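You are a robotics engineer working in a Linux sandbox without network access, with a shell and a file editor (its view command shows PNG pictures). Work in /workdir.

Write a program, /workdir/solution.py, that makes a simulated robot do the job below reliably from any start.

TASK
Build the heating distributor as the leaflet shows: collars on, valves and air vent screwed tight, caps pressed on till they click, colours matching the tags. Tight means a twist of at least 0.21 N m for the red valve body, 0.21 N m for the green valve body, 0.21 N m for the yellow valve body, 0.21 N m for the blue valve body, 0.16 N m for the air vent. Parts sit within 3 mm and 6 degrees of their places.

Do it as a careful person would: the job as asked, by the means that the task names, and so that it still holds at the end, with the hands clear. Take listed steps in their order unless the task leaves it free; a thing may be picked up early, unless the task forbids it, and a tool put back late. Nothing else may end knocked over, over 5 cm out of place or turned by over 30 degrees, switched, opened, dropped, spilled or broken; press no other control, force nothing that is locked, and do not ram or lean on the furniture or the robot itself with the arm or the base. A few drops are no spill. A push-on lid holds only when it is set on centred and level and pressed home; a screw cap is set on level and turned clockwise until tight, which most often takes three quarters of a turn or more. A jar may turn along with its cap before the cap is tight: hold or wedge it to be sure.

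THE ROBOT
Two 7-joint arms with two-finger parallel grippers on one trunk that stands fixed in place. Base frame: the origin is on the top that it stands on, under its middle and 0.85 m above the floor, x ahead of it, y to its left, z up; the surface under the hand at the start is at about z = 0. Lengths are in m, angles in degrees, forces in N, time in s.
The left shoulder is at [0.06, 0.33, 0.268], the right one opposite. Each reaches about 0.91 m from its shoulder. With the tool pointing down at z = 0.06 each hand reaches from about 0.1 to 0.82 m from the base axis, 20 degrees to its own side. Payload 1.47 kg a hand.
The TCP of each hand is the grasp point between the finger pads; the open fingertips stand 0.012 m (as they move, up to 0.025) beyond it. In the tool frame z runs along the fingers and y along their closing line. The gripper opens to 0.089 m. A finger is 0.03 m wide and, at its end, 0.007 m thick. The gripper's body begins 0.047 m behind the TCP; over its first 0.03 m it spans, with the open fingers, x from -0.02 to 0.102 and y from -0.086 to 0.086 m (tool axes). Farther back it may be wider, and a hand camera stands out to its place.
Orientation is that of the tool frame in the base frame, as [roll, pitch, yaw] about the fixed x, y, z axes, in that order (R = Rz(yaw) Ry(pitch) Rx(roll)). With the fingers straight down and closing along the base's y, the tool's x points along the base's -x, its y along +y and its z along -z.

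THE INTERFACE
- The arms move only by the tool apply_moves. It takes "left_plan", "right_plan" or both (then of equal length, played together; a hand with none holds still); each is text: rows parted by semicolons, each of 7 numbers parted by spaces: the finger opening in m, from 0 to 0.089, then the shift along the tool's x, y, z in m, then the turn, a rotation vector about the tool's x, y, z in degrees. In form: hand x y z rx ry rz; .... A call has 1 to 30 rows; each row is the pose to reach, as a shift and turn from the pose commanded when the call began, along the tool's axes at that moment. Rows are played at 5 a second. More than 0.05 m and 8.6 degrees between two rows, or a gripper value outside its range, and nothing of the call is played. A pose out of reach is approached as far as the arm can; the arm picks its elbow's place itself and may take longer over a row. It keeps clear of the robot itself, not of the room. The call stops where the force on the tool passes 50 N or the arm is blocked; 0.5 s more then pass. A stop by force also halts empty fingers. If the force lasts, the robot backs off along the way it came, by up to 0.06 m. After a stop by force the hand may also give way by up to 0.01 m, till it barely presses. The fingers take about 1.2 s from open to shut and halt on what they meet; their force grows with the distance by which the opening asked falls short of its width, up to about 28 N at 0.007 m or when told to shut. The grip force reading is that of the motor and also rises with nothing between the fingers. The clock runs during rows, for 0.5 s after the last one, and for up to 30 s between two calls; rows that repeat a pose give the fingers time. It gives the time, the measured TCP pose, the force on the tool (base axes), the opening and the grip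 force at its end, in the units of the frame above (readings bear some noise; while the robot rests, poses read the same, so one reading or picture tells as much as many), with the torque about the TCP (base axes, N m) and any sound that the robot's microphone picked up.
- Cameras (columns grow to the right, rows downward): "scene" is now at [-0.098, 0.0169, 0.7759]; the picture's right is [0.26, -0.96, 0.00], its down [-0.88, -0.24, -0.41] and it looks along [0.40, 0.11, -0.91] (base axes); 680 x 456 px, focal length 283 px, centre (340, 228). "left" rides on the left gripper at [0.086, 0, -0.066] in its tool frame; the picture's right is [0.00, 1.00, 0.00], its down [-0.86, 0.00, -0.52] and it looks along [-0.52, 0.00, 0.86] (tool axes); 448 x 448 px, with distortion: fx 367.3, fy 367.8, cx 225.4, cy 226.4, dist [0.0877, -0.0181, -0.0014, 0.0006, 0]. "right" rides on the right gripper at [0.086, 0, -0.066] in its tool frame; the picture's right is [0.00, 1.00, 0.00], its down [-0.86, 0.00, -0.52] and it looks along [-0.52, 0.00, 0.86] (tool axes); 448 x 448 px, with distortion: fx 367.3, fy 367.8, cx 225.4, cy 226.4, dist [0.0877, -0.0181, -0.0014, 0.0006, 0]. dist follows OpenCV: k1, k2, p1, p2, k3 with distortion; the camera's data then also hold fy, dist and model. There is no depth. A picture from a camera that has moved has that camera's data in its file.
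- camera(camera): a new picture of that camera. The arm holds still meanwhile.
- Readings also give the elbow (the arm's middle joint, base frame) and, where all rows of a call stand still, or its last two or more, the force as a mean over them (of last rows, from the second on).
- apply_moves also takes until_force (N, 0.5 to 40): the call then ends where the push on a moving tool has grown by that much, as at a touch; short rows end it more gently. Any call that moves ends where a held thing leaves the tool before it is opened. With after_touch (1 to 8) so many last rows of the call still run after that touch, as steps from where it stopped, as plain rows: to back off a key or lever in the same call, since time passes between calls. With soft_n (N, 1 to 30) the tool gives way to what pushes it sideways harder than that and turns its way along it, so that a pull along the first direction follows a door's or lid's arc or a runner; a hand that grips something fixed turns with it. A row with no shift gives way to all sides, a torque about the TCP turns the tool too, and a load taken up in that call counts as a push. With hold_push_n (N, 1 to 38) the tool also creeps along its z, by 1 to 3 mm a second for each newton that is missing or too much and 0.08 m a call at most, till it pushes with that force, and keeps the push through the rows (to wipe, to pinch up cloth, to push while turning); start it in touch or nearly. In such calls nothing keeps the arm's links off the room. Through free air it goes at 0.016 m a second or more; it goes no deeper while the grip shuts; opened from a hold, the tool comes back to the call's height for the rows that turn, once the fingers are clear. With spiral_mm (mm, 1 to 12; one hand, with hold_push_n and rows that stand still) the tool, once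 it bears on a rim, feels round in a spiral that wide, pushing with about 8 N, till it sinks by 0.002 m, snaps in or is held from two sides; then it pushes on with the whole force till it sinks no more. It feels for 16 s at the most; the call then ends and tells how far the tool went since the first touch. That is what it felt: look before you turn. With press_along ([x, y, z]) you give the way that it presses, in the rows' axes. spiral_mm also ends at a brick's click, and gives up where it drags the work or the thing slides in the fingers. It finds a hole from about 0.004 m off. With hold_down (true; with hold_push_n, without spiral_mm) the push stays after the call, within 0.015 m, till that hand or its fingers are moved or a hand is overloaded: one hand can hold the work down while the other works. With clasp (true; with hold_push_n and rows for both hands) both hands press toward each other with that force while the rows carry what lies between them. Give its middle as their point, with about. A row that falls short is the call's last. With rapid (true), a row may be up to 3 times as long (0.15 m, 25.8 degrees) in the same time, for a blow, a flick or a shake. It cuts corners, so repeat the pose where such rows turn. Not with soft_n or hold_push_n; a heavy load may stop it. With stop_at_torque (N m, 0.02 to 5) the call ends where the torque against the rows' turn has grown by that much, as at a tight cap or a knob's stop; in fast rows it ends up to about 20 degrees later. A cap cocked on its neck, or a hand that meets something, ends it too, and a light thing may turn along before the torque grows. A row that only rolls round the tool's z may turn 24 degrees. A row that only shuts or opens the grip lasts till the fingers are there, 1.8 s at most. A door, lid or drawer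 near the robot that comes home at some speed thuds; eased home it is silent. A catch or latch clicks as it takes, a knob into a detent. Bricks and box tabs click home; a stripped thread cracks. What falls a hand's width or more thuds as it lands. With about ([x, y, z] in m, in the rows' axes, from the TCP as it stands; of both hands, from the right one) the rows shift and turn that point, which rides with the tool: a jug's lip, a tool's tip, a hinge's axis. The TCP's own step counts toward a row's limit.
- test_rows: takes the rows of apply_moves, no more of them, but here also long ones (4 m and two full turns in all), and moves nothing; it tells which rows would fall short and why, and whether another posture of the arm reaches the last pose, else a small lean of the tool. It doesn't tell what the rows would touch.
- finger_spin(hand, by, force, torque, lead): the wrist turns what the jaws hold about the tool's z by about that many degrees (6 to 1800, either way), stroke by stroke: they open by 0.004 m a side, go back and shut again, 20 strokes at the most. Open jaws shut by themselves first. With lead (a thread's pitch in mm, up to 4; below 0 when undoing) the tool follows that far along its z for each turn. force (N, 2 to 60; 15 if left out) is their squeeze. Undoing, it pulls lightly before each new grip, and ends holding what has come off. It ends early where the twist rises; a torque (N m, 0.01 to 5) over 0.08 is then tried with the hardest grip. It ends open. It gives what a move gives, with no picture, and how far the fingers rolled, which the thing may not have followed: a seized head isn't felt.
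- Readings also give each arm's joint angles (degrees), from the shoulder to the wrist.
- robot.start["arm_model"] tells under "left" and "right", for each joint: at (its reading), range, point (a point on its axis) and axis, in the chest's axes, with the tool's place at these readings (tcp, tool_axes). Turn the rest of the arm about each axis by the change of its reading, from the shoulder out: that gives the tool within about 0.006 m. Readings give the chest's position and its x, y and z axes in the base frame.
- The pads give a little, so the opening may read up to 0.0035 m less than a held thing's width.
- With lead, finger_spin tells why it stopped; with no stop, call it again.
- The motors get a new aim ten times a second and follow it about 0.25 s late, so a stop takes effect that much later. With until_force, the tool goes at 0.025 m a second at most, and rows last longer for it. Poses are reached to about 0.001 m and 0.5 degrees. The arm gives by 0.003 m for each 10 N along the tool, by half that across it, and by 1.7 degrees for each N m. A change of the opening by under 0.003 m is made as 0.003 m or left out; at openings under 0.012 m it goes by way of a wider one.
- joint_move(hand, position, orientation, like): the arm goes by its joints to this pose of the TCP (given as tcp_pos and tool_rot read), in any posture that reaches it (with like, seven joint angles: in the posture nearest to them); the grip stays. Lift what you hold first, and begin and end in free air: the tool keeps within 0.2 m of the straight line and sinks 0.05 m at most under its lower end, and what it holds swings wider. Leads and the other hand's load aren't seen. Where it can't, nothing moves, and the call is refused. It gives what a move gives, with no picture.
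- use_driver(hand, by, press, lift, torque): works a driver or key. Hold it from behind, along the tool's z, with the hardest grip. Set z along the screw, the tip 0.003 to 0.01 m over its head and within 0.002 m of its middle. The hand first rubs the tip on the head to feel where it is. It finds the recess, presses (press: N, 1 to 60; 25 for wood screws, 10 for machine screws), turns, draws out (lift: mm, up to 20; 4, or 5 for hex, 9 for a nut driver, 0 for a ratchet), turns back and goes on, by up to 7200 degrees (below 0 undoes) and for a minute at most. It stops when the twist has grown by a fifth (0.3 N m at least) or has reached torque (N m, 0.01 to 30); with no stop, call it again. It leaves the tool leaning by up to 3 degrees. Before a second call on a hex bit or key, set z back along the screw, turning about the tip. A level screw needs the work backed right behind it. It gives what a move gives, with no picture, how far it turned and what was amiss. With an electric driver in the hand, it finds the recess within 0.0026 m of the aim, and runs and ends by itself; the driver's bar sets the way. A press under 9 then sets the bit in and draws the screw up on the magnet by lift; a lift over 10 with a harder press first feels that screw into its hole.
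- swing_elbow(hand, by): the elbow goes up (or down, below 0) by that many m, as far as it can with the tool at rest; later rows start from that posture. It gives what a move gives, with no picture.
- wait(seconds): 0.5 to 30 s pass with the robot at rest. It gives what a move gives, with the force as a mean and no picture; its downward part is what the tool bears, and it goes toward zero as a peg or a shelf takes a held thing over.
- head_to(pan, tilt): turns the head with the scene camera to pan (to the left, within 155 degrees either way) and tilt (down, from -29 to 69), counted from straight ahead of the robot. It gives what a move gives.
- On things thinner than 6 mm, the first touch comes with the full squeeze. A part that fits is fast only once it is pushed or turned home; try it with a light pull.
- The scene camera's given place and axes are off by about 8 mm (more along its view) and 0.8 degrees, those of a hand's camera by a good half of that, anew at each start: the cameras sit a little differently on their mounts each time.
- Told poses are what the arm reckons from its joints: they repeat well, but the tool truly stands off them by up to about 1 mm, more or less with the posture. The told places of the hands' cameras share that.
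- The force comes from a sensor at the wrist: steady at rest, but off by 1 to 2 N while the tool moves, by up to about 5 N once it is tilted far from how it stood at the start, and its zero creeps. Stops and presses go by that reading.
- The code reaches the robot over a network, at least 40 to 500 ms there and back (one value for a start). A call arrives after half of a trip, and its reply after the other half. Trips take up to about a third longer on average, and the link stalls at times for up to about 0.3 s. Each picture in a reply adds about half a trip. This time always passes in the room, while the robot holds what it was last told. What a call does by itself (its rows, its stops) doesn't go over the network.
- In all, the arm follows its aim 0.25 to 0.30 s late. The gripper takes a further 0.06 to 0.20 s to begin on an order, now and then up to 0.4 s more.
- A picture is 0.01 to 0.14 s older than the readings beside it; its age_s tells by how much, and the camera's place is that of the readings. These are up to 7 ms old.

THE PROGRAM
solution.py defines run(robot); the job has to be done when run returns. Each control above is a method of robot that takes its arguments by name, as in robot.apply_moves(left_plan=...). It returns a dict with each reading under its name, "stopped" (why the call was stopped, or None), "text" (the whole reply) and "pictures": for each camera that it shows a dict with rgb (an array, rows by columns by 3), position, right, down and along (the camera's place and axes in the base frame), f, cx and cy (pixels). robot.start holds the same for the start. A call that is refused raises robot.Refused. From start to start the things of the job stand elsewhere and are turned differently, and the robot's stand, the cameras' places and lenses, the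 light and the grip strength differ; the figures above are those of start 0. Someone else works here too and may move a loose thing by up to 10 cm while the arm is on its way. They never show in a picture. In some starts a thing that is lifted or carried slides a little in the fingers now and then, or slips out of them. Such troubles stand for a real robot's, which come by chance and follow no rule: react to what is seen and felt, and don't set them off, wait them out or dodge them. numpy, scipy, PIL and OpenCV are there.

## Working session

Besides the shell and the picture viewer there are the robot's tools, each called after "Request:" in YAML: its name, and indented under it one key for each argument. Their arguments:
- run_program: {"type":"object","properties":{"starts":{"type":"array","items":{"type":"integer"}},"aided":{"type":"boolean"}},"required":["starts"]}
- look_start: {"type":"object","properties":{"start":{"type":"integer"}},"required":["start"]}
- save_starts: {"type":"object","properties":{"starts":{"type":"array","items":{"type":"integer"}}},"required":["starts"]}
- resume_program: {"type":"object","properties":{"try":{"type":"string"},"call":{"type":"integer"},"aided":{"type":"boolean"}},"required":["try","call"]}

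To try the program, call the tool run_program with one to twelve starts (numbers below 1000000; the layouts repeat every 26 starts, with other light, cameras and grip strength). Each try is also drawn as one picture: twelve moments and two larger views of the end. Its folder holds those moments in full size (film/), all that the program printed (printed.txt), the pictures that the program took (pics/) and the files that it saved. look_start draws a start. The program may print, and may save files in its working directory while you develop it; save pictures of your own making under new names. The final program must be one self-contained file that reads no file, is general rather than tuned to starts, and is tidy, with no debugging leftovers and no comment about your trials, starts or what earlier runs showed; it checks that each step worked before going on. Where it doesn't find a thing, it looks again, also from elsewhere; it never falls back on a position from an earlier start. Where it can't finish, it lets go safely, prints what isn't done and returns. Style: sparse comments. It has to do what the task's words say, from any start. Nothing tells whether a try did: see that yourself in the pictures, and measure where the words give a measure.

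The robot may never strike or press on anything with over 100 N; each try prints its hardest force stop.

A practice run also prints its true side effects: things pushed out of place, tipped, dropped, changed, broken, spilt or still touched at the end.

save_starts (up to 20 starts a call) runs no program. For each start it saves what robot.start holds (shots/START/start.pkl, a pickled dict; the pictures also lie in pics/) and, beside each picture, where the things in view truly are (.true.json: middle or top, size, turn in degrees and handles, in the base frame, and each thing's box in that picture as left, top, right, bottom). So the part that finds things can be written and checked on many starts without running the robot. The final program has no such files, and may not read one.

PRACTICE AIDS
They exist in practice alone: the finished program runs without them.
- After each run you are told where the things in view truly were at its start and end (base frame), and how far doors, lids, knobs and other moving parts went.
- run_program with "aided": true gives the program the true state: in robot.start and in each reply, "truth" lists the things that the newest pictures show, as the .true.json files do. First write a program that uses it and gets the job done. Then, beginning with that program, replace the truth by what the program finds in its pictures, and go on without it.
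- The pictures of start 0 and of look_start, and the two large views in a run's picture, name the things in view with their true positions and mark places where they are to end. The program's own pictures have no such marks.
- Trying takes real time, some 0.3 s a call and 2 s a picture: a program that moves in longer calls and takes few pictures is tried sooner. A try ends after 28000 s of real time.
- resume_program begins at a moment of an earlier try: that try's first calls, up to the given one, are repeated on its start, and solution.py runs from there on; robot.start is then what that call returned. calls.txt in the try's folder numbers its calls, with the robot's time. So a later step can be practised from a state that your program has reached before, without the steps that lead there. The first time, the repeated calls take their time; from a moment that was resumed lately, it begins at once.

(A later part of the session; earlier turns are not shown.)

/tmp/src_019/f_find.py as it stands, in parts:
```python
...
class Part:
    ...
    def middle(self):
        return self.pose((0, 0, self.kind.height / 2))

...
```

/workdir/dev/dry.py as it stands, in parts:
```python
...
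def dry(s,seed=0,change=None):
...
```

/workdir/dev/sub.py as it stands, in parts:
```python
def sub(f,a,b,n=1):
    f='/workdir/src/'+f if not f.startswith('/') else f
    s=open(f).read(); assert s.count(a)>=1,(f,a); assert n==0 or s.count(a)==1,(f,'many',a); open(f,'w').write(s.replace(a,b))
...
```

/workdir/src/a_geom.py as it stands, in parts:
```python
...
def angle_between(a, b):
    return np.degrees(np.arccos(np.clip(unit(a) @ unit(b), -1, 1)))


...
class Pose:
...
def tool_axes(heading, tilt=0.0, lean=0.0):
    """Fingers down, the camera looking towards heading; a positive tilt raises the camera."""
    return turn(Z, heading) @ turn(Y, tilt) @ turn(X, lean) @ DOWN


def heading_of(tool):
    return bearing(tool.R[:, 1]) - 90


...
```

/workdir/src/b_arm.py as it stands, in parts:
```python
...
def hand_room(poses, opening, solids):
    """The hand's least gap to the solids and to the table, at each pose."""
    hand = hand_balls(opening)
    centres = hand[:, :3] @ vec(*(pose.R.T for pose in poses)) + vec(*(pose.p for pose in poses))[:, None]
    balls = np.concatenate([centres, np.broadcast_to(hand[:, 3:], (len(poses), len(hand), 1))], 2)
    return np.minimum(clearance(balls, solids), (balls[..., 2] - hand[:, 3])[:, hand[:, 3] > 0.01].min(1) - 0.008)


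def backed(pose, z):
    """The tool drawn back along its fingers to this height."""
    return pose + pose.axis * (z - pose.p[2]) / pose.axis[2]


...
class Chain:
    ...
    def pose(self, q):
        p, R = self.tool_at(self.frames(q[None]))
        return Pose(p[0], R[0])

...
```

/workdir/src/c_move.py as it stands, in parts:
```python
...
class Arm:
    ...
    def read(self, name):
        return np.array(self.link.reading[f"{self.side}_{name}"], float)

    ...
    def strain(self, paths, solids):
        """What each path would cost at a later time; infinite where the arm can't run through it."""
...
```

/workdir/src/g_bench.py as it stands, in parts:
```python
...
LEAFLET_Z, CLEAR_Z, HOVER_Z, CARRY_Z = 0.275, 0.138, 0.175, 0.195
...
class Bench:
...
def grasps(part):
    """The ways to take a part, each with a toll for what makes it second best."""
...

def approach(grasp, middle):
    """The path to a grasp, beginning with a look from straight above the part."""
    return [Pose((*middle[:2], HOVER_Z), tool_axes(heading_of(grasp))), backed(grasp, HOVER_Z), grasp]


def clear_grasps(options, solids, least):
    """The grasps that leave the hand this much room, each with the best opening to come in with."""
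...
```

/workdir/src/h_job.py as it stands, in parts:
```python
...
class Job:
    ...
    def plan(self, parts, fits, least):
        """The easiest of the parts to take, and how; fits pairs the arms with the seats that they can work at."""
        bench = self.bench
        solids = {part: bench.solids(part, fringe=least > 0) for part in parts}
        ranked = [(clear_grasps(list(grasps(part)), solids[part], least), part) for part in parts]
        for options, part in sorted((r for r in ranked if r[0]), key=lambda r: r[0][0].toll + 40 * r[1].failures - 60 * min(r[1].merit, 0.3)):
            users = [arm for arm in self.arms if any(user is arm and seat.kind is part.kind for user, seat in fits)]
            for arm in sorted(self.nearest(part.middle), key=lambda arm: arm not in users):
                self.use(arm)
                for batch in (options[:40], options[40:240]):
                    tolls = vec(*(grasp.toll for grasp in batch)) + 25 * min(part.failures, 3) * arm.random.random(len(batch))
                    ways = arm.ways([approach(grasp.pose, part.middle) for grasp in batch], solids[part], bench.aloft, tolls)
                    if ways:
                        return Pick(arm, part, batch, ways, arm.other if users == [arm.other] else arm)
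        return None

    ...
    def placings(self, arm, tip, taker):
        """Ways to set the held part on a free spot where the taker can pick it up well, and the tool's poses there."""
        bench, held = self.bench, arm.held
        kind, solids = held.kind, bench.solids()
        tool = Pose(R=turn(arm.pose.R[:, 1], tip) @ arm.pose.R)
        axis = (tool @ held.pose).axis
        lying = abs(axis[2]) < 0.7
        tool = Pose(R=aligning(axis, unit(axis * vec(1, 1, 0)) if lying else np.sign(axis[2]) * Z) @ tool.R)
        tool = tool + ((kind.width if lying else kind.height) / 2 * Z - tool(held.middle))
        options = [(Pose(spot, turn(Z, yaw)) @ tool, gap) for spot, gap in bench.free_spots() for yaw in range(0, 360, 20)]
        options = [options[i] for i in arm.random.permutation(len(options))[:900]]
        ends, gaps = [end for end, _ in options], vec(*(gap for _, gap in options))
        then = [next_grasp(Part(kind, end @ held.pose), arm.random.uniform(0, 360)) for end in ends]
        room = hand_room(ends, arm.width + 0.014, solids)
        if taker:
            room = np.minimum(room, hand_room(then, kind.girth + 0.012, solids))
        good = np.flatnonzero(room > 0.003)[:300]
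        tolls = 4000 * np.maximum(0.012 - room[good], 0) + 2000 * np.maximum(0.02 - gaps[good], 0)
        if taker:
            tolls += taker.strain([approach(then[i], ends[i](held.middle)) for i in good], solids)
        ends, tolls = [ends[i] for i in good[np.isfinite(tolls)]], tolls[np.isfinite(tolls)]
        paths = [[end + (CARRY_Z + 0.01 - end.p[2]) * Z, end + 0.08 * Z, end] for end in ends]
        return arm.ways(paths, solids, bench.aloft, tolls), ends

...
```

```bash
cd /workdir; sed -n 291,560p src/h_job*; cat dev/dry.py build.py
```

```text
            print("   set_on", held.kind.name, "x", seat.x, "aim", (1e3 * spots[np.argmax(belief)][:2]).round(1), "at", (1e3 * (foot - stud)).round(1), "touched", touched, "stud", stud.round(4), file=LOG)  #dbg
            self.check_hold(arm)
            if not touched or not seat.start - 0.004 < foot[2] < seat.entry + 0.004:
                break
            if foot[2] < seat.start + min(0.55 * (seat.entry - seat.start), 0.005):
                seat.state, seat.z, arm.held = SET_ON, np.clip(foot[2], seat.home, seat.start + 0.001), None
                return True
            off = flat_distance(spots.T, foot - stud)
            belief *= 0.02 + (ramp(off, 0.0006, 0.0014) * ramp(off, 0.003, 0.002) if foot[2] < seat.entry - 0.0007 else ramp(off, 0.001, 0.0022))
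            arm.rise(aim.p[2] + seat.entry + 0.007)
        return False

    def upright_at(self, arm, seat, tips, opening):
        """The tool straight over the seat at its present heading, with the fingertips at this height."""
        return Pose(self.bench.bar((seat.x, 0, tips + fingertip(opening))), tool_axes(heading_of(arm.pose)))

    def regrip(self, arm, seat, height, opening, back):
        """Lets go, rolls back, and takes hold again this far up the part; returns the idle torque."""
        arm.grip(opening)
        if arm.roll(max(arm.arc(self.bench.solids(seat.x), opening)[0], -back)):
            raise Trouble("the hand was stopped as it rolled back")
        arm.settle(self.upright_at(arm, seat, seat.z + height, seat.kind.girth), within=0.001)
        idle = arm.twist
        arm.grip(0)
        if not -0.003 < arm.width - seat.kind.girth < 0.007:
            raise Trouble(f"the {seat.kind.name} is not on its stud")
        return idle

    def screw(self, arm, seat):
        """Turns the part in, stroke by stroke, and tightens it."""
        kind, solids = seat.kind, self.bench.solids(seat.x)
        loose, turned, stops = kind.girth + 0.009, 0, 0
        while turned < 2500 and stops < 6:
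            arm.slide(arm.pose + -0.0015 * Z)
            before, ahead = heading_of(arm.pose), arm.arc(solids, loose)[1]
            stopped = arm.roll(ahead, stop_at_torque=0.1)
            stroke = (before - heading_of(arm.pose) + 10) % 360 - 10
            turned, seat.z = turned + max(stroke, 30), max(seat.z - kind.pitch * stroke / 360, seat.home)
            print("   stroke", round(stroke), "of", ahead, "stopped", stopped, "T", arm.read("ft_torque"), "F", arm.read("contact_force"), "z", arm.pose.p[2].round(4), "total", round(turned), file=LOG)  #dbg
            if stopped or arm.twist > 0.1:
                stops += 1
                if self.tighten(arm, seat):
                    arm.grip(loose + 0.005)
                    seat.z = seat.home
                    return
            self.regrip(arm, seat, kind.hold + 0.001, loose, 330)
        raise Trouble(f"the {kind.name} does not get tight")

    def tighten(self, arm, seat):
        """Small turns until the wrist reads well over the twist asked for; a valve is held by its flats.

        A torque stop leaves the hand springing back, so plain steps come last."""
        kind, goal = seat.kind, 1.6 * seat.kind.tight
        height, opening, steps = (0.006, 0.04, 32) if kind.sort == "valve" else (kind.hold, kind.girth + 0.009, 9)
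        ahead = arm.arc(self.bench.solids(seat.x), opening)[1]
        idle = self.regrip(arm, seat, height, opening, max(110 - ahead, 0))
        if not arm.roll(30, 1, stop_at_torque=0.1) and arm.twist - idle < 0.08:
            return False
        twists = [arm.twist - idle]
        while twists[-1] < goal and len(twists) <= steps:
            arm.roll(np.clip((goal + 0.04 - twists[-1]) / 0.1, 1, 2))
            twists.append(arm.twist - idle)
        print("      twists", np.round(twists, 2).tolist(), "w", arm.width, file=LOG)  #dbg
        return max(twists[-3:]) > 1.3 * kind.tight

    def press(self, arm, seat):
        """Presses the cap home with the shut fingertips."""
        top = seat.home + seat.kind.height
        for attempt in range(3):
            if attempt == 0:
                arm.rise(top + 0.018 + fingertip(0))
            above = self.upright_at(arm, seat, top + 0.014, 0)
            arm.settle(above)
            arm.grip(0)
            self.link.heard = ""
            arm.play([(0, 0, 0, z, 0, 0, 0) for z in np.r_[0.004, np.arange(0.008, 0.034, 0.0015)]], until_force=38)
            print("   press", repr(self.link.heard), "tips", round(arm.pose.p[2] - 0.025, 4), "F", arm.read("contact_force"), file=LOG)  #dbg
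            if "snap" in self.link.heard or "click" in self.link.heard:
                seat.z = seat.home
                return
        raise Trouble(f"the {seat.kind.name} did not click")

    def fasten(self, arm, seat):
        if seat.kind.pitch:
            self.screw(arm, seat)
        else:
            arm.grip(seat.kind.girth + 0.012)
            if seat.kind.sort == "cap":
                self.press(arm, seat)
        self.withdraw(arm)
        self.verify(arm, seat)

    def verify(self, arm, seat):
        """Looks whether the part is home, and from other sides before believing that it is not."""
        bench, states = self.bench, []
        for swing in (0, 60, -120):
            view = arm.look() if not swing else self.peer(
                arm, bench.bar(seat.pose.p + 0.015 * Z), 0.2, 50, heading_of(arm.pose) + swing + np.arange(-45, 46, 15))
            if view and bench.follow_bar(view):
                states.append(bench.inspect(view, seat))
                if states[-1] == DONE:
                    break
        seat.state = max(states, default=SET_ON)
        if seat.state != DONE:
            seat.z = seat.start
            raise Trouble(f"the {seat.kind.name} is not home")

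    def revisit(self, seat):
        """Goes back to a part that is set on but not yet fastened."""
        bench, kind = self.bench, seat.kind
        arm = min(self.arms, key=lambda arm: self.strain_at(arm, seat))
        self.use(arm)
        solids, opening, tips = bench.solids(seat.x), kind.girth + 0.012, seat.z + kind.hold + 0.001
        lows = [Pose(bench.bar((seat.x, 0, tips + fingertip(opening))), tool_axes(heading)) for heading in range(0, 360, 15)]
        tolls = 3000 * np.maximum(0.01 - hand_room(lows, opening, solids), 0) + 20 * arm.random.random(len(lows))
        arm.travel(arm.ways([[backed(low, CARRY_Z), low] for low in lows], solids, bench.aloft, tolls), bench.aloft)
        view = arm.look()
        if not bench.follow_bar(view):
            return self.seek_bar(arm)
        if kind is COLLAR or bench.inspect(view, seat) == EMPTY:
            return self.verify(arm, seat)
        low = self.upright_at(arm, seat, tips, opening)
        arm.settle(backed(low, CARRY_Z - 0.005), opening)
        if kind.pitch:
            if arm.feel(low.p, 0.03, 5):
                raise Trouble(f"the fingers met something at the {kind.name}")
            self.regrip(arm, seat, kind.hold + 0.001, opening, 330)
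        self.fasten(arm, seat)

    # ------------------------------------------------------------ the steps

    def advance(self, seats):
        """One move towards filling these seats."""
        bench = self.bench
        for seat in seats:
            if seat.state == SET_ON:
                return self.revisit(seat)
        empty = [seat for seat in seats if seat.state == EMPTY]
        kinds = {seat.kind for seat in empty}
        parts = [part for part in bench.parts if part.kind in kinds]
        if not parts:
            return self.search(kinds, self.lost)
        strains = {(arm, seat): self.strain_at(arm, seat) for arm in self.arms for seat in empty}
        fits = {(arm, seat) for (arm, seat), strain in strains.items() if strain < strains[arm.other, seat] + 70}
        if not fits:
            raise Trouble(f"neither arm reaches the place of the {empty[0].kind.name}")
        blockers = [other for other in bench.parts if other not in parts
                    and any(flat_distance(other.middle, part.middle) < 0.07 for part in parts)]
        for choice, least in ((parts, 0.0015), (blockers, 0.0015), (parts, -0.001)):
            plan = self.plan(choice, fits, least)
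            if plan:
                break
        else:
            for part in parts:
                bench.forget(part)
            raise Trouble(f"the fingers can't get at the {parts[0].kind.name}")
        self.lost = plan.part.middle
        grasp = self.take(plan, least)
        arm, kind = plan.arm, plan.part.kind
        centric = angle_between(grasp.pose.axis, -Z) < 5 and abs(arm.held.middle[0]) < 0.002
        places = [seat for seat in empty if seat.kind is kind and (arm, seat) in fits]
        if places and arm.holds_upright and grasp.width == kind.girth and (centric or not kind.pitch):
            self.fasten(arm, self.mount(arm, places))
        else:
            self.put_down(arm, grasp.flips, plan.user)

    def empty_hand(self, arm, anywhere):
        if arm.lost_hold:
            self.lost, arm.held = arm.pose.p, None
        if arm.held and anywhere:
            arm.feel(arm.pose.p * vec(1, 1, 0), 0.04, 4)
            self.lost, arm.held = arm.pose.p, None
        if not arm.held and arm.opening == 0 and arm.pose.p[2] < HOVER_Z - 0.02:
            arm.grip(min(arm.width + 0.012, OPEN))
        self.withdraw(arm)
        if arm.held:
            self.put_down(arm, False, arm)

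    def recover(self):
        """Brings both hands up, empty."""
        for arm in self.arms:
            for attempt in range(4):
                try:
                    self.empty_hand(arm, attempt > 2)
                    break
                except Trouble as trouble:
                    print(trouble)
                    print("TROUBLE in recover", trouble, "call", CALLS[0], file=LOG)  #dbg

    def take_stock(self):
        bench, views = self.bench, self.survey()
        bench.seats, self.lost = leaflet_seats(bench.tags), bench.bar.p
        bench.follow_trays([view for view in views if view.mount.measured])
        for view in views:
            if any(viewing([view], tray.p, 260) for tray in bench.trays):
                bench.note(view)
        print("parts", [(p.kind.name, p.middle.round(3).tolist(), round(p.merit, 2)) for p in bench.parts], file=LOG)  #dbg

    def build(self):
        self.take_stock()
        for sort in ("collar", "valve", "air vent", "cap"):
            seats = [seat for seat in self.bench.seats if seat.kind.sort == sort]
            for _ in range(10 + 6 * len(seats)):
                if all(seat.state == DONE for seat in seats):
                    break
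                try:
                    print("t", self.link.reading["clock"], "call", CALLS[0], [s.state for s in self.bench.seats], file=LOG)  #dbg
                    self.advance(seats)
                except Trouble as trouble:
                    print(f"{trouble}; trying again")
                    print("TROUBLE", trouble, "call", CALLS[0], file=LOG)  #dbg
                    if STOP_AT_TROUBLE(trouble): return  #dbg
                    self.recover()
            else:
                return

    def leave(self):
        self.recover()
        for arm in list(self.busy):
            self.park(arm)


def centred(pose, kind):
    """A part's pose in the tool's frame once the jaws have squared it up."""
    part, axis = Part(kind, pose), pose.axis
    square = unit(axis * (vec(1, 0, 1) if abs(axis[1]) < 0.7 else Y))
    R = aligning(axis, square) @ pose.R
    return Pose(part.middle * vec(1, abs(part.middle[1]) > 0.008, 1) - R[:, 2] * kind.height / 2, R)


def measure_held(arm, view):
    """Finds how the part sits between the fingers; tells whether that is clear and secure."""
    held, local = arm.held, view.pose.inverse @ arm.pose
    kind, middle, fits = held.kind, held.middle, []
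    rolls = (0, 30) if kind.pitch else (0,)
    for (slip, spread), roll in product(((0, (0.0015, 0.0006, 1)), (0, (0.003, 0.003, 5)), (0.005, (0.003, 0.003, 5))), rolls):
        def place(x):
            return Pose(middle + (x[0], x[1], x[2] + slip), turn(Y, x[3])) @ (held.pose + -middle) @ Pose(R=turn(Z, roll + x[4]))

        x = fit(kind.shape, [view], lambda x: [local @ place(x)], (spread[0], 0.001, *spread[1:], 15 if kind.pitch else 0.1), (7, 5, 3, 2, 1.3, 1))
        fits.append((agreement(kind.shape, view, arm.pose @ place(x)), place(x), x + (0, 0, slip, 0, roll)))
    steady, slipped = (max(some, key=lambda entry: entry[0]) for some in (fits[:len(rolls)], fits[len(rolls):]))
    moved = abs(slipped[2][2]) > 0.002 or abs(slipped[2][3]) > 3
    quality, pose, _ = slipped if moved and slipped[0] > steady[0] + 0.03 else steady
    print("   held", kind.name, [(round(f[0], 2), (f[2] * vec(1e3, 1e3, 1e3, 1, 1)).round(1).tolist()) for f in (steady, slipped)], "SLIP" if pose is slipped[1] else "", file=LOG)  #dbg
    if quality > 0.3:
        held.pose = pose
    return quality > 0.3


def run(robot):
    job = Job(robot)
    for stage in (job.build, job.leave):
        try:
            stage()
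        except Trouble as trouble:
            print(trouble)
    undone = [seat.kind.name for seat in job.bench.seats if seat.state != DONE]
    print("Not done: " + ", ".join(undone or ["everything"]) if undone or not job.bench.seats else "The distributor is built.")
"""kinematic dry run: dry.py layouts... ; no vision, no physics"""
exec(open('/workdir/dev/fake.py').read())
import json,io
STOP_AT_TROUBLE=lambda t: False
def world(s,rng):
    T={}
    for f in glob.glob(f'/workdir/shots/{s}/pics/*.true.json'):
        d=json.load(open(f)); d=d if isinstance(d,list) else d.get('things',d)
        for t in d: T[(t['name'],tuple(t['centre']))]=t
    t=[t for t in T.values() if 'distributor' in t['name']][0]; bar=on_table(*t['centre'][:2],t['yaw']); parts=[]
    def make(k,c,yaw,lying): return Part(k,Pose(c,turn(Z,yaw)@turn(Y,90 if lying else 0))@Pose((0,0,-k.height/2)),0.5)
    for t in T.values():
        k=kind_of(t['name'])
        if k: parts.append(make(k,vec(*t['centre']),t.get('yaw',0)+180*rng.integers(2),bool(k.pitch) and t['centre'][2]<0.022))
    trays=[]
    for grp in (('collar','valve'),('cap','air vent')):
        P=np.array([p.middle for p in parts if p.kind.sort in grp]); best=None
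        for yaw in range(80,101,2):
            L=P@turn(Z,yaw); half=(L.max(0)-L.min(0))[:2]/2; slack=(TRAY_HALF-half).min()
            if best is None or slack>best[0]: best=(slack,Pose(turn(Z,yaw)@((L.max(0)+L.min(0))/2)*vec(1,1,0),turn(Z,yaw)))
        trays.append(best[1])
    for k,n in [(COLLAR,4),(VENT,1)]+[(k,1) for k in (*VALVES.values(),*CAPS.values())]:
        while sum(p.kind is k for p in parts)<n:
            c=trays[k.sort in('cap','air vent')](vec(*(rng.uniform(-1,1,2)*(TRAY_HALF-0.035)),0)); c[2]=0.004+(k.width/2 if k.pitch else k.height/2)
            if all(flat_distance(c,p.middle)>0.05 for p in parts): parts.append(make(k,c,rng.uniform(0,360),bool(k.pitch)))
    return bar,trays,parts
def dry(s,seed=0,change=None):
    rng=np.random.default_rng(seed); r=FakeRobot(s); job=Job(r); b=job.bench; bar,trays,parts=world(s,rng)
    tags=[COLOURS[i] for i in rng.permutation(4)]
    class V:
        def block(self,x): pass
    for a in job.arms: a.look=lambda:V()
    def stock():
        job.sweep(0.27,(-0.5,-0.28,-0.06,0.14,0.36,0.58,0.78)); b.bar,b.trays,b.tags=bar,trays,tags
        for arm in job.nearest(job.nearest(b.bar.p)[0].chain.shoulder*-1):
            if flat_distance(arm.chain.shoulder,b.bar.p)<0.66:
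                side=np.sign(arm.chain.shoulder[1]); out=bearing(b.bar.p-arm.chain.shoulder); n=0
                for h,d,dip in ((-75,0.27,75),(-15,0.23,58),(45,0.23,60),(105,0.27,80),(160,0.27,70),(15,0.32,85)):
                    if n<4: n+=bool(job.peer(arm,b.bar.p+TUBE_Z*Z,d,dip,out+side*h+vec(-15,0,15)))
                arm.mount.measured=n>=3
        b.seats,job.lost,b.parts=leaflet_seats(tags),bar.p,parts
        if change: change(job,rng)
    job.take_stock=stock; job.review=lambda v:list(b.parts); b.follow_bar=lambda v:True; b.inspect=lambda v,seat:DONE
    globals()['measure_held']=lambda a,v:True
    cur={}
    take=Job.take
    def mytake(plan,least):
        g0=Arm.grip
        def grip(o):
            if o==0: r.minw=plan.part.kind.girth; 
            g0(plan.arm,o)
        return take(job,plan,least)
    cg=clear_grasps
    for a in job.arms:
        def feel(point,slow,force,a=a):
            a.slide(Pose(point,a.pose.R)); return False
        a.feel=feel
        def grip(o,a=a):
            if o==0:
                f=sys._getframe(1).f_locals; r.minw=f['grasp'].width if 'grasp' in f else f['seat'].kind.girth if 'seat' in f else 0
            Arm.grip(a,o)
            if o: r.minw=0
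        a.grip=grip
    def set_on(arm,seat):
        tool=arm.pose; arm.slide(tool+(seat.start-tool(arm.held.pose.p)[2])*Z); seat.state,arm.held=SET_ON,None; return True
    job.set_on=set_on; arcs=[]
    def screw(arm,seat):
        job.regrip(arm,seat,seat.kind.hold+0.001,seat.kind.girth+0.009,330); a1=arm.arc(b.solids(seat.x),seat.kind.girth+0.009); seat.z=seat.home
        job.regrip(arm,seat,0.006 if seat.kind is not VENT else VENT.hold,0.04,0); a2=arm.arc(b.solids(seat.x),0.04); arcs.append((int(a1[1]-a1[0]),int(a2[1]-a2[0]))); arm.grip(0.04)
    job.screw=screw; job.press=lambda arm,seat:None
    def search(kinds,near): raise SystemError('search')
    job.search=search
    global LOG; LOG=io.StringIO(); t0=time.process_time(); so=sys.stdout; sys.stdout=io.StringIO()
    try: job.build(); job.leave(); end='ok' if all(x.state==DONE for x in b.seats) else 'UNDONE'
    except (Trouble,SystemError) as e: end='FAIL '+str(e)
    finally: out=sys.stdout.getvalue(); sys.stdout=so
    L=LOG.getvalue().splitlines()
    print(s,end,[a.side for a in job.arms if a.mount.measured],'cpu',round(time.process_time()-t0),'moves',r.n,'puts',sum('  put' in l for l in L),'arcs',arcs,[l[8:-7] for l in L if 'TROUBLE' in l][:4],'FAKE' in out and 'REACH %d'%out.count('FAKE') or '',flush=True)
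    return job,L
if __name__=='__main__':
    for s in sys.argv[1:]: dry(int(s))
"""build.py final | dev [extra files]"""
import sys, glob
text = "\n\n".join(open(f).read().strip("\n") + "\n" for f in sorted(glob.glob("/workdir/src/*.py")))
if sys.argv[1] == "final":
    text = "".join(l for l in text.splitlines(True) if not l.rstrip().endswith("#dbg"))
else:
    text += open("/workdir/dev/prelude.py").read() + "".join(open(f).read() for f in sys.argv[2:])
compile(text, "solution.py", "exec")
open("/workdir/solution.py", "w").write(text)
print(text.count("\n"), "lines")
```

```bash
cd /workdir; export OMP_NUM_THREADS=1 OPENBLAS_NUM_THREADS=1; python3 build.py dev /tmp/x1.py; cat /tmp/x1.py dev/prelude.py; cat dev/fake.py; (timeout 560 python3 dev/dry.py 20 0 2 4 6 8 10 12 14 16 18 22 24 > /tmp/d0.txt 2>&1 &) ; timeout 560 python3 dev/dry.py 1 3 5 7 9 11 13 15 17 19 21 23 25 > /tmp/d1.txt 2>&1; sleep 5; cat /tmp/d0.txt /tmp/d1.txt | cut -c1-260
```

```text
1913 lines
_n=[0]
def STOP_AT_TROUBLE(t):
    _n[0]+=1
    return _n[0]>=10

# ---- development logging
import pickle, time, sys, traceback
np.set_printoptions(legacy='1.25', suppress=True)
LOG = open('log.txt', 'w', buffering=1); RAW = open('raw.txt', 'w', buffering=1); CALLS = [0]; META = open('meta.pkl', 'wb'); JOB = [None]
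STOP_AT_TROUBLE = lambda t: False
_call = Link.call
def _logged(self, name, **a):
    CALLS[0] += 1
    side = a.get('hand') or a.get('camera') or ('left' if 'left_plan' in a else 'right')
    show = {k: (np.round(v, 3).tolist() if isinstance(v, list) else (f"{v.count(';') + 1} rows, last {v.split(';')[-1]}" if k.endswith('plan') else v)) for k, v in a.items() if k != 'like'}
    try:
        r = _call(self, name, **a)
    except Trouble as e:
        print(CALLS[0], name, show, 'REFUSED', e, file=RAW); raise
    g = self.reading
    extra = [l[:160] for l in r['text'].splitlines() if not l.startswith(('left_', 'right_', 'chest', 'head', 'clock', 'stops so far')) and 'joints allow' not in l] if name != 'camera' else ''
    print(CALLS[0], name, show, '->', 't', g['clock'], *(g[f'{side}_{k}'] for k in ('tcp_pos', 'tool_rot', 'contact_force', 'ft_torque', 'opening', 'joint angles')), extra, file=RAW)
    if 'leant' in r['text']: print('   LEANT', [l for l in r['text'].splitlines() if 'leant' in l], 'call', CALLS[0], file=LOG)
    heard = [l for l in r['text'].splitlines() if l.startswith('heard')]
    if heard: print('   HEARD', heard, 'call', CALLS[0], file=LOG)
    if name == 'camera' and JOB[0]:
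        job = JOB[0]; arm = [x for x in job.arms if x.side == side][0]; pic = {k: v for k, v in r['pictures'][side].items() if k != 'rgb'}
        P = lambda p: None if p is None else (p.p, p.R)
        pickle.dump(dict(call=CALLS[0], cam=side, pic=pic, tool=P(arm.pose), opening=arm.width, fix=P(arm.mount.fix), measured=arm.mount.measured, truth=r.get('truth'),
                         bar=P(job.bench.bar), trays=[P(t) for t in job.bench.trays], held=arm.held and (arm.held.kind.name, P(arm.held.pose)), who=sys._getframe(2).f_code.co_name,
                         seats=[(s.kind.name, s.x, s.z, s.state) for s in job.bench.seats], parts=[(p.kind.name, P(p.pose), p.merit) for p in job.bench.parts],
                         q={x.side: x.read('joint angles') for x in job.arms}), META); META.flush()
    return r
Link.call = _logged
_init = Job.__init__
def _init2(self, robot):
    _init(self, robot); JOB[0] = self
Job.__init__ = _init2
exec(open('/workdir/dev/lib.py').read())
LOG=sys.stdout
class FakeRobot:
    class Refused(Exception): pass
    def __init__(self,start):
        self.start=pickle.load(open(f'/workdir/shots/{start}/start.pkl','rb')); self.r=dict(self.start); self.r['text']=''; self.r['stopped']=None
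        self.ch={s:Chain(self.start['arm_model'][s],np.array(self.start['chest position'])) for s in ('left','right')}; self.n=0
    def put(self,side,q,opening=None):
        p=self.ch[side].pose(np.array(q,float)); self.r=dict(self.r)
        self.r.update({f'{side}_joint angles':list(q),f'{side}_tcp_pos':p.p,f'{side}_tool_rot':Rotation.from_matrix(p.R).as_euler('xyz',degrees=True)})
        if opening is not None: self.r[f'{side}_opening']=opening
        self.n+=1
        return self.r
    def joint_move(self,hand,position,orientation,like): return self.put(hand,like)
    def apply_moves(self,left_plan=None,right_plan=None,**k):
        side='left' if left_plan else 'right'; ch=self.ch[side]; q=np.array(self.r[f'{side}_joint angles'],float); p0=ch.pose(q)
        for row in (left_plan or right_plan).split(';'):
            x=vec(*map(float,row.split())); qq,ok=ch.solve(p0@nudge(x[1:]),[q]); q=qq[0]
        if not ok[0]:
            aim=p0@nudge(x[1:]); seeds=q+np.random.default_rng(0).normal(size=(30,7))*8; qq,ok=ch.solve(aim,seeds)
            if ok.any(): q=min(qq[ok],key=lambda z:np.abs(z-q).max()); ok=[True]
        if not ok[0]: print('FAKE: out of reach',[f.f_code.co_name for f in map(sys._getframe,range(3,7))],q.round(),p0.p.round(3),x[1:].round(3),file=LOG); print('FAKE')
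        return self.put(side,q,max(x[0],self.minw))
    minw=0.03
def job_at(run,call):
    s=int(run.split('start')[1])%26
    m=[m for m in metas(run) if m['call']<=call][-1]; r=FakeRobot(s); job=Job(r); b=job.bench
    for a in job.arms: job.link.reading=r.put(a.side,m['q'][a.side],m['opening']); a.mount.measured=True
    b.bar=Pose(*m['bar']); b.trays=[Pose(*t) for t in m['trays']]
    b.tags=[n.split()[0] for n,*_ in m['seats'][4:8]]; b.seats=leaflet_seats(b.tags)
    for s_,(n,x,z,st) in zip(b.seats,m['seats']): s_.z,s_.state=z,st
    b.parts=[Part(K[n],Pose(*p),me) for n,p,me in m['parts']]
    job.busy={a for a in job.arms if a.side==m['cam']}
    return job,r,m
20 ok ['left', 'right'] cpu 35 moves 343 puts 8 arcs [(320, 320), (310, 310), (310, 310), (310, 310), (200, 200)] [] 
0 FAIL search ['left', 'right'] cpu 30 moves 279 puts 6 arcs [(310, 310), (320, 320), (310, 310), (320, 320), (50, 50)] ["the fingers can't get at the blue cap"] 
2 ok ['left', 'right'] cpu 41 moves 337 puts 9 arcs [(310, 320), (310, 310), (310, 310), (310, 310), (310, 310)] [] 
4 ok ['left', 'right'] cpu 28 moves 294 puts 7 arcs [(310, 310), (320, 320), (320, 320), (310, 320), (320, 320)] [] 
6 ok ['left', 'right'] cpu 29 moves 316 puts 8 arcs [(320, 320), (320, 320), (320, 320), (320, 320), (320, 320)] [] 
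8 ok ['left', 'right'] cpu 25 moves 268 puts 5 arcs [(320, 320), (320, 320), (310, 310), (310, 320), (320, 320)] [] 
10 ok ['left', 'right'] cpu 27 moves 288 puts 6 arcs [(320, 310), (310, 310), (320, 320), (310, 320), (310, 310)] [] 
12 ok ['left', 'right'] cpu 40 moves 377 puts 13 arcs [(310, 310), (320, 320), (320, 320), (320, 320), (140, 140)] [] 
14 ok ['left', 'right'] cpu 26 moves 294 puts 5 arcs [(310, 310), (310, 310), (310, 310), (310, 310), (320, 320)] [] REACH 1
16 ok ['left', 'right'] cpu 27 moves 276 puts 5 arcs [(310, 310), (320, 310), (310, 310), (320, 320), (320, 320)] [] 
18 ok ['left', 'right'] cpu 28 moves 276 puts 5 arcs [(320, 320), (310, 310), (320, 320), (320, 320), (170, 170)] [] 
1 ok ['left', 'right'] cpu 24 moves 270 puts 5 arcs [(320, 320), (310, 310), (310, 310), (320, 320), (320, 310)] [] 
3 ok ['left', 'right'] cpu 27 moves 288 puts 6 arcs [(310, 320), (320, 320), (320, 320), (320, 320), (70, 70)] [] 
5 ok ['left', 'right'] cpu 24 moves 275 puts 4 arcs [(320, 320), (310, 310), (320, 310), (320, 320), (320, 320)] ['the left hand fell short'] REACH 4
7 ok ['left', 'right'] cpu 31 moves 295 puts 6 arcs [(310, 310), (320, 310), (320, 320), (320, 320), (320, 310)] [] REACH 1
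9 ok ['left', 'right'] cpu 25 moves 266 puts 5 arcs [(310, 310), (320, 320), (320, 320), (310, 320), (320, 320)] [] 
11 ok ['left', 'right'] cpu 29 moves 275 puts 5 arcs [(320, 320), (310, 310), (310, 320), (320, 320), (320, 320)] [] 
13 ok ['left'] cpu 22 moves 251 puts 3 arcs [(320, 320), (320, 310), (310, 310), (320, 320), (320, 320)] [] 
15 ok ['left', 'right'] cpu 28 moves 283 puts 5 arcs [(320, 320), (310, 310), (320, 320), (320, 310), (180, 180)] [] 
17 ok ['left', 'right'] cpu 29 moves 313 puts 8 arcs [(310, 310), (310, 310), (320, 320), (320, 320), (320, 320)] [] 
19 ok ['left', 'right'] cpu 33 moves 339 puts 9 arcs [(310, 310), (310, 310), (320, 320), (320, 320), (200, 200)] [] 
21 ok ['left', 'right'] cpu 28 moves 297 puts 7 arcs [(320, 320), (320, 320), (320, 310), (310, 310), (320, 320)] [] 
23 ok ['left', 'right'] cpu 30 moves 296 puts 7 arcs [(320, 320), (310, 310), (310, 310), (240, 240), (90, 90)] [] 
25 ok ['left', 'right'] cpu 30 moves 310 puts 8 arcs [(310, 310), (310, 310), (320, 320), (310, 310), (320, 320)] [] 
```

```bash
cd /workdir; export OMP_NUM_THREADS=1 OPENBLAS_NUM_THREADS=1; cat > /tmp/t8.py <<'E'
import sys; sys.argv=sys.argv[:1]
exec(open('/workdir/dev/dry.py').read().split("if __name__")[0])
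keep={}
f0=Bench.forget
def forget(self,part):
    if sys._getframe(1).f_code.co_name=='advance': keep['p']=part; keep['parts']=list(self.parts)
    f0(self,part)
Bench.forget=forget
job,L=dry(0)
b=job.bench; part=keep['p']; b.parts=keep['parts']
print(part.middle,[t.p for t in b.trays],b.leaflet)
for least in (0.0015,-0.001):
    solids=b.solids(part,fringe=least>0)
    o=clear_grasps(list(grasps(part)),solids,least)
    print(len(o),[(round(heading_of(g.pose)),round(angle_between(g.pose.axis,-Z)),round(g.toll),round(g.room*1e3,1)) for g in o[:20]])
    for arm in job.arms:
        P=[approach(g.pose,part.middle) for g in o[:20]]
        print(arm.side,arm.strain(P,solids).round(), hand_room([p[0] for p in P],0.04,b.aloft).round(3), hand_room([p[1] for p in P],0.04,b.aloft).round(3))
E
python3 /tmp/t8.py
```

```text
0 FAIL search ['left', 'right'] cpu 30 moves 279 puts 6 arcs [(310, 310), (320, 320), (310, 310), (320, 320), (50, 50)] ["the fingers can't get at the blue cap"] 
[ 0.344 -0.331  0.017] [array([0.26271894, 0.47642268, 0.        ]), array([ 0.297 , -0.2215,  0.    ])] Solid(pose=<__main__.Pose object at 0x7fdce4ebf770>, half=array([0.1  , 0.235, 0.18 ]), round=False)
9 [(-110, 24, 40, np.float64(7.0)), (-100, 24, 40, np.float64(7.0)), (-90, 24, 40, np.float64(7.0)), (-80, 24, 40, np.float64(7.0)), (-70, 24, 40, np.float64(7.0)), (-60, 24, 40, np.float64(7.0)), (-50, 24, 40, np.float64(7.0)), (-40, 24, 51, np.float64(4.3)), (-90, 12, 73, np.float64(1.9))]
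left [inf inf inf inf inf inf inf inf inf] [-0.011 -0.019 -0.022 -0.019 -0.022 -0.02  -0.017 -0.012 -0.022] [0.009 0.009 0.009 0.009 0.009 0.009 0.009 0.009 0.01 ]
right [ 0.  0.  0.  0.  4.  7. 34. 74.  2.] [-0.011 -0.019 -0.022 -0.019 -0.022 -0.02  -0.017 -0.012 -0.022] [0.009 0.009 0.009 0.009 0.009 0.009 0.009 0.009 0.01 ]
19 [(-130, 24, 40, np.float64(7.0)), (-120, 24, 40, np.float64(7.0)), (-110, 24, 40, np.float64(7.0)), (-100, 24, 40, np.float64(7.0)), (-90, 24, 40, np.float64(7.0)), (-80, 24, 40, np.float64(7.0)), (-70, 24, 40, np.float64(7.0)), (-60, 24, 40, np.float64(7.0)), (-50, 24, 40, np.float64(7.0)), (-40, 24, 51, np.float64(4.3)), (-90, 12, 73, np.float64(1.9)), (-130, 12, 88, np.float64(1.3)), (-50, 12, 88, np.float64(1.3)), (-100, 12, 109, np.float64(0.4)), (-80, 12, 109, np.float64(0.4)), (-120, 12, 116, np.float64(0.1)), (-60, 12, 116, np.float64(0.1)), (-110, 12, 124, np.float64(-0.2)), (-70, 12, 124, np.float64(-0.2))]
left [inf inf inf inf inf inf inf inf inf inf inf inf inf inf inf inf inf inf
 inf] [-0.009 -0.006 -0.011 -0.019 -0.022 -0.019 -0.022 -0.02  -0.017 -0.012
 -0.022 -0.009 -0.017 -0.019 -0.019 -0.006 -0.02  -0.011 -0.022] [-0.009  0.009  0.009  0.009  0.009  0.009  0.009  0.009  0.009  0.009
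  0.01   0.01   0.01   0.01   0.01   0.01   0.01   0.01   0.01 ]
right [54.  0.  0.  0.  0.  0.  2.  7. 34. 75.  2.  0. 16.  0.  5.  0. 11.  0.
  8.] [-0.009 -0.006 -0.011 -0.019 -0.022 -0.019 -0.022 -0.02  -0.017 -0.012
 -0.022 -0.009 -0.017 -0.019 -0.019 -0.006 -0.02  -0.011 -0.022] [-0.009  0.009  0.009  0.009  0.009  0.009  0.009  0.009  0.009  0.009
  0.01   0.01   0.01   0.01   0.01   0.01   0.01   0.01   0.01 ]
```

Request:
look_start:
  start: 0

```text
clock: 0.0
left_tcp_pos: [0.1621, 0.7172, 0.321]
left_tool_rot: [-180.0, 0.0, 180.0]
left_contact_force: [0.0, 0.0, 0.0]
left_ft_torque: [0.0, 0.0, 0.0]
left_opening: 0.0889
left_grasp_force: 0.1
left_joint angles: [-73.9, -15.3, -1.2, 117.5, -0.3, 77.8, 105.0]
left_elbow: [0.0518, 0.3051, 0.565]
right_tcp_pos: [0.5245, -0.0771, 0.3422]
right_tool_rot: [180.0, -0.1, -180.0]
right_contact_force: [0.0, 0.0, 0.0]
right_ft_torque: [0.0, 0.0, 0.0]
right_opening: 0.0889
right_grasp_force: 0.1
right_joint angles: [4.3, 11.6, 28.0, 85.3, -5.4, 84.5, -147.7]
right_elbow: [0.1619, -0.2978, 0.546]
chest position: [-0.0001, -0.0002, 0.2679]
chest axes: [[1.0, 0.0, 0.0], [0.0, 1.0, 0.0], [0.0, 0.0, 1.0]]
head pan, tilt: [15.2, 65.6]
pictures: runs/021_start0/pics/000_scene.png, runs/021_start0/pics/000_right.png, runs/021_start0/pics/000_left.png
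```

View /workdir/runs/021_start0/pics/000_scene.png

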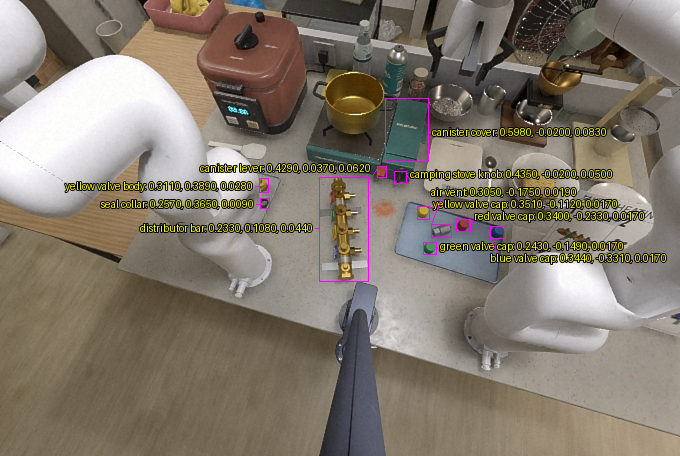

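```bash
cd /workdir; export OMP_NUM_THREADS=1 OPENBLAS_NUM_THREADS=1; cat dev/sub.py; python3 - <<'E'
exec(open('/workdir/dev/sub.py').read())
sub('src/g_bench.py','''def approach(grasp, middle):
    """The path to a grasp, beginning with a look from straight above the part."""
    return [Pose((*middle[:2], HOVER_Z), tool_axes(heading_of(grasp))), backed(grasp, HOVER_Z), grasp]
''','''def approaches(poses, middles, aloft):
    """The paths to these grasps, each beginning with a look from straight above the part if there is room."""
    above = [Pose((*middle[:2], HOVER_Z), tool_axes(heading_of(pose))) for pose, middle in zip(poses, middles)]
    return [[hover if room > 0.002 else backed(pose, HOVER_Z), backed(pose, HOVER_Z), pose]
            for pose, hover, room in zip(poses, above, hand_room(above, 0.045, aloft) if poses else ())]
''')
sub('src/h_job.py','''                    ways = arm.ways([approach(grasp.pose, part.middle) for grasp in batch], solids[part], bench.aloft, tolls)
''','''                    paths = approaches([grasp.pose for grasp in batch], [part.middle] * len(batch), bench.aloft)
                    ways = arm.ways(paths, solids[part], bench.aloft, tolls)
''')
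sub('src/h_job.py','''            tolls += taker.strain([approach(then[i], ends[i](held.middle)) for i in good], solids)
''','''            tolls += taker.strain(approaches([then[i] for i in good], [ends[i](held.middle) for i in good], bench.aloft), solids)
''')
E
python3 build.py dev /tmp/x1.py; python3 dev/dry.py 0 5 | cut -c1-250
```

```text
def sub(f,a,b,n=1):
    f='/workdir/src/'+f if not f.startswith('/') else f
    s=open(f).read(); assert s.count(a)>=1,(f,a); assert n==0 or s.count(a)==1,(f,'many',a); open(f,'w').write(s.replace(a,b))
def between(f,a,b,new):
    f='/workdir/src/'+f; s=open(f).read(); i=s.index(a); j=s.index(b,i+1) if b else len(s); open(f,'w').write(s[:i]+new+s[j:])
1913 lines
0 FAIL search ['left', 'right'] cpu 35 moves 279 puts 6 arcs [(310, 310), (320, 320), (310, 310), (320, 320), (50, 50)] ["the fingers can't get at the blue cap"] 
5 ok ['left', 'right'] cpu 26 moves 275 puts 4 arcs [(320, 320), (310, 310), (320, 310), (320, 320), (320, 320)] ['the left hand fell short'] REACH 4Traceback (most recent call last):
  File "<stdin>", line 2, in <module>
  File "<string>", line 3, in sub
FileNotFoundError: [Errno 2] No such file or directory: '/workdir/src/src/g_bench.py'
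```

```bash
cd /workdir; export OMP_NUM_THREADS=1 OPENBLAS_NUM_THREADS=1; python3 - <<'E'
exec(open('/workdir/dev/sub.py').read())
sub('g_bench.py','''def approach(grasp, middle):
    """The path to a grasp, beginning with a look from straight above the part."""
    return [Pose((*middle[:2], HOVER_Z), tool_axes(heading_of(grasp))), backed(grasp, HOVER_Z), grasp]
''','''def approaches(poses, middles, aloft):
    """The paths to these grasps, each beginning with a look from straight above the part if there is room."""
    above = [Pose((*middle[:2], HOVER_Z), tool_axes(heading_of(pose))) for pose, middle in zip(poses, middles)]
    return [[hover if room > 0.002 else backed(pose, HOVER_Z), backed(pose, HOVER_Z), pose]
            for pose, hover, room in zip(poses, above, hand_room(above, 0.045, aloft) if poses else ())]
''')
sub('h_job.py','''                    ways = arm.ways([approach(grasp.pose, part.middle) for grasp in batch], solids[part], bench.aloft, tolls)
''','''                    paths = approaches([grasp.pose for grasp in batch], [part.middle] * len(batch), bench.aloft)
                    ways = arm.ways(paths, solids[part], bench.aloft, tolls)
''')
sub('h_job.py','''            tolls += taker.strain([approach(then[i], ends[i](held.middle)) for i in good], solids)
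''','''            tolls += taker.strain(approaches([then[i] for i in good], [ends[i](held.middle) for i in good], bench.aloft), solids)
''')
E
python3 build.py dev /tmp/x1.py; cat > /tmp/t9.py <<'E'
import sys; A=sys.argv[1:]; sys.argv=sys.argv[:1]
exec(open('/workdir/dev/dry.py').read().split("if __name__")[0])
for s in A:
    job,L=dry(int(s))
    for i,l in enumerate(L):
        if 'FAKE' in l or 'TROUBLE' in l: print('   ',L[i-1][:200]); print('   ',l[:200])
E
(python3 /tmp/t9.py 0 7 > /tmp/d0.txt &); python3 /tmp/t9.py 5 14| cut -c1-250; sleep 8; cat /tmp/d0.txt | cut -c1-250
```

```text
1916 lines
5 ok ['left', 'right'] cpu 27 moves 277 puts 4 arcs [(320, 320), (310, 310), (320, 310), (320, 320), (320, 320)] ['the left hand fell short'] REACH 4
       grasp l l air vent [0.3199 0.1786 0.023 ] [0. 0. 1.] toll 0 room 7.0 open 0.044 tilt 0 False
    FAKE: out of reach ['roll', 'regrip', 'screw', 'fasten'] [ 62. -59.   2. 177.   2.  61. 141.] [0.143 0.158 0.123] [  0.   0.   0.   0.   0. -90.]
    FAKE: out of reach ['roll', 'regrip', 'screw', 'fasten'] [ 62. -59.   2. 177.   2.  61. 141.] [0.143 0.158 0.123] [  0.   0.   0.   0.   0. -90.]
    FAKE: out of reach ['slide', 'settle', 'regrip', 'screw'] [ 61. -58.   4. 177.   4.  60. 140.] [0.143 0.158 0.124] [ 0.    -0.     0.008  0.028  0.037 -0.   ]
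    FAKE: out of reach ['slide', 'settle', 'regrip', 'screw'] [ 61. -58.   4. 177.   4.  60. 140.] [0.143 0.158 0.124] [ 0.    -0.     0.008  0.028  0.037 -0.   ]
    FAKE: out of reach ['slide', 'settle', 'regrip', 'screw'] [ 61. -57.   4. 177.   4.  60. 140.] [0.146 0.153 0.124] [ 0.003 -0.002  0.005  0.621  0.801 -0.057]
    FAKE: out of reach ['slide', 'settle', 'regrip', 'screw'] [ 61. -57.   4. 177.   4.  60. 140.] [0.146 0.153 0.124] [ 0.003 -0.002  0.005  0.621  0.801 -0.057]
    FAKE: out of reach ['slide', 'settle', 'regrip', 'screw'] [ 61. -57.   4. 177.   4.  60. 140.] [0.145 0.154 0.122] [ 0.002 -0.002  0.003  0.229  0.295 -0.021]
    FAKE: out of reach ['slide', 'settle', 'regrip', 'screw'] [ 61. -57.   4. 177.   4.  60. 140.] [0.145 0.154 0.122] [ 0.002 -0.002  0.003  0.229  0.295 -0.021]
    TROUBLE the left hand fell short call 0
14 ok ['left', 'right'] cpu 30 moves 294 puts 5 arcs [(310, 310), (310, 310), (310, 310), (310, 310), (320, 320)] [] REACH 1
       grasp l l green valve [0.336 0.374 0.018] [-0.63 -0.78  0.  ] toll 29 room 2.8 open 0.0393 tilt 35 True
    FAKE: out of reach ['slide', 'withdraw', 'take', 'advance'] [ 53. -48. -35. 177. -73.  64. -55.] [0.326 0.361 0.035] [-0.    -0.    -0.067  0.     0.     0.   ]
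0 ok ['left', 'right'] cpu 35 moves 292 puts 6 arcs [(310, 310), (320, 320), (310, 310), (320, 320), (50, 50)] [] 
```

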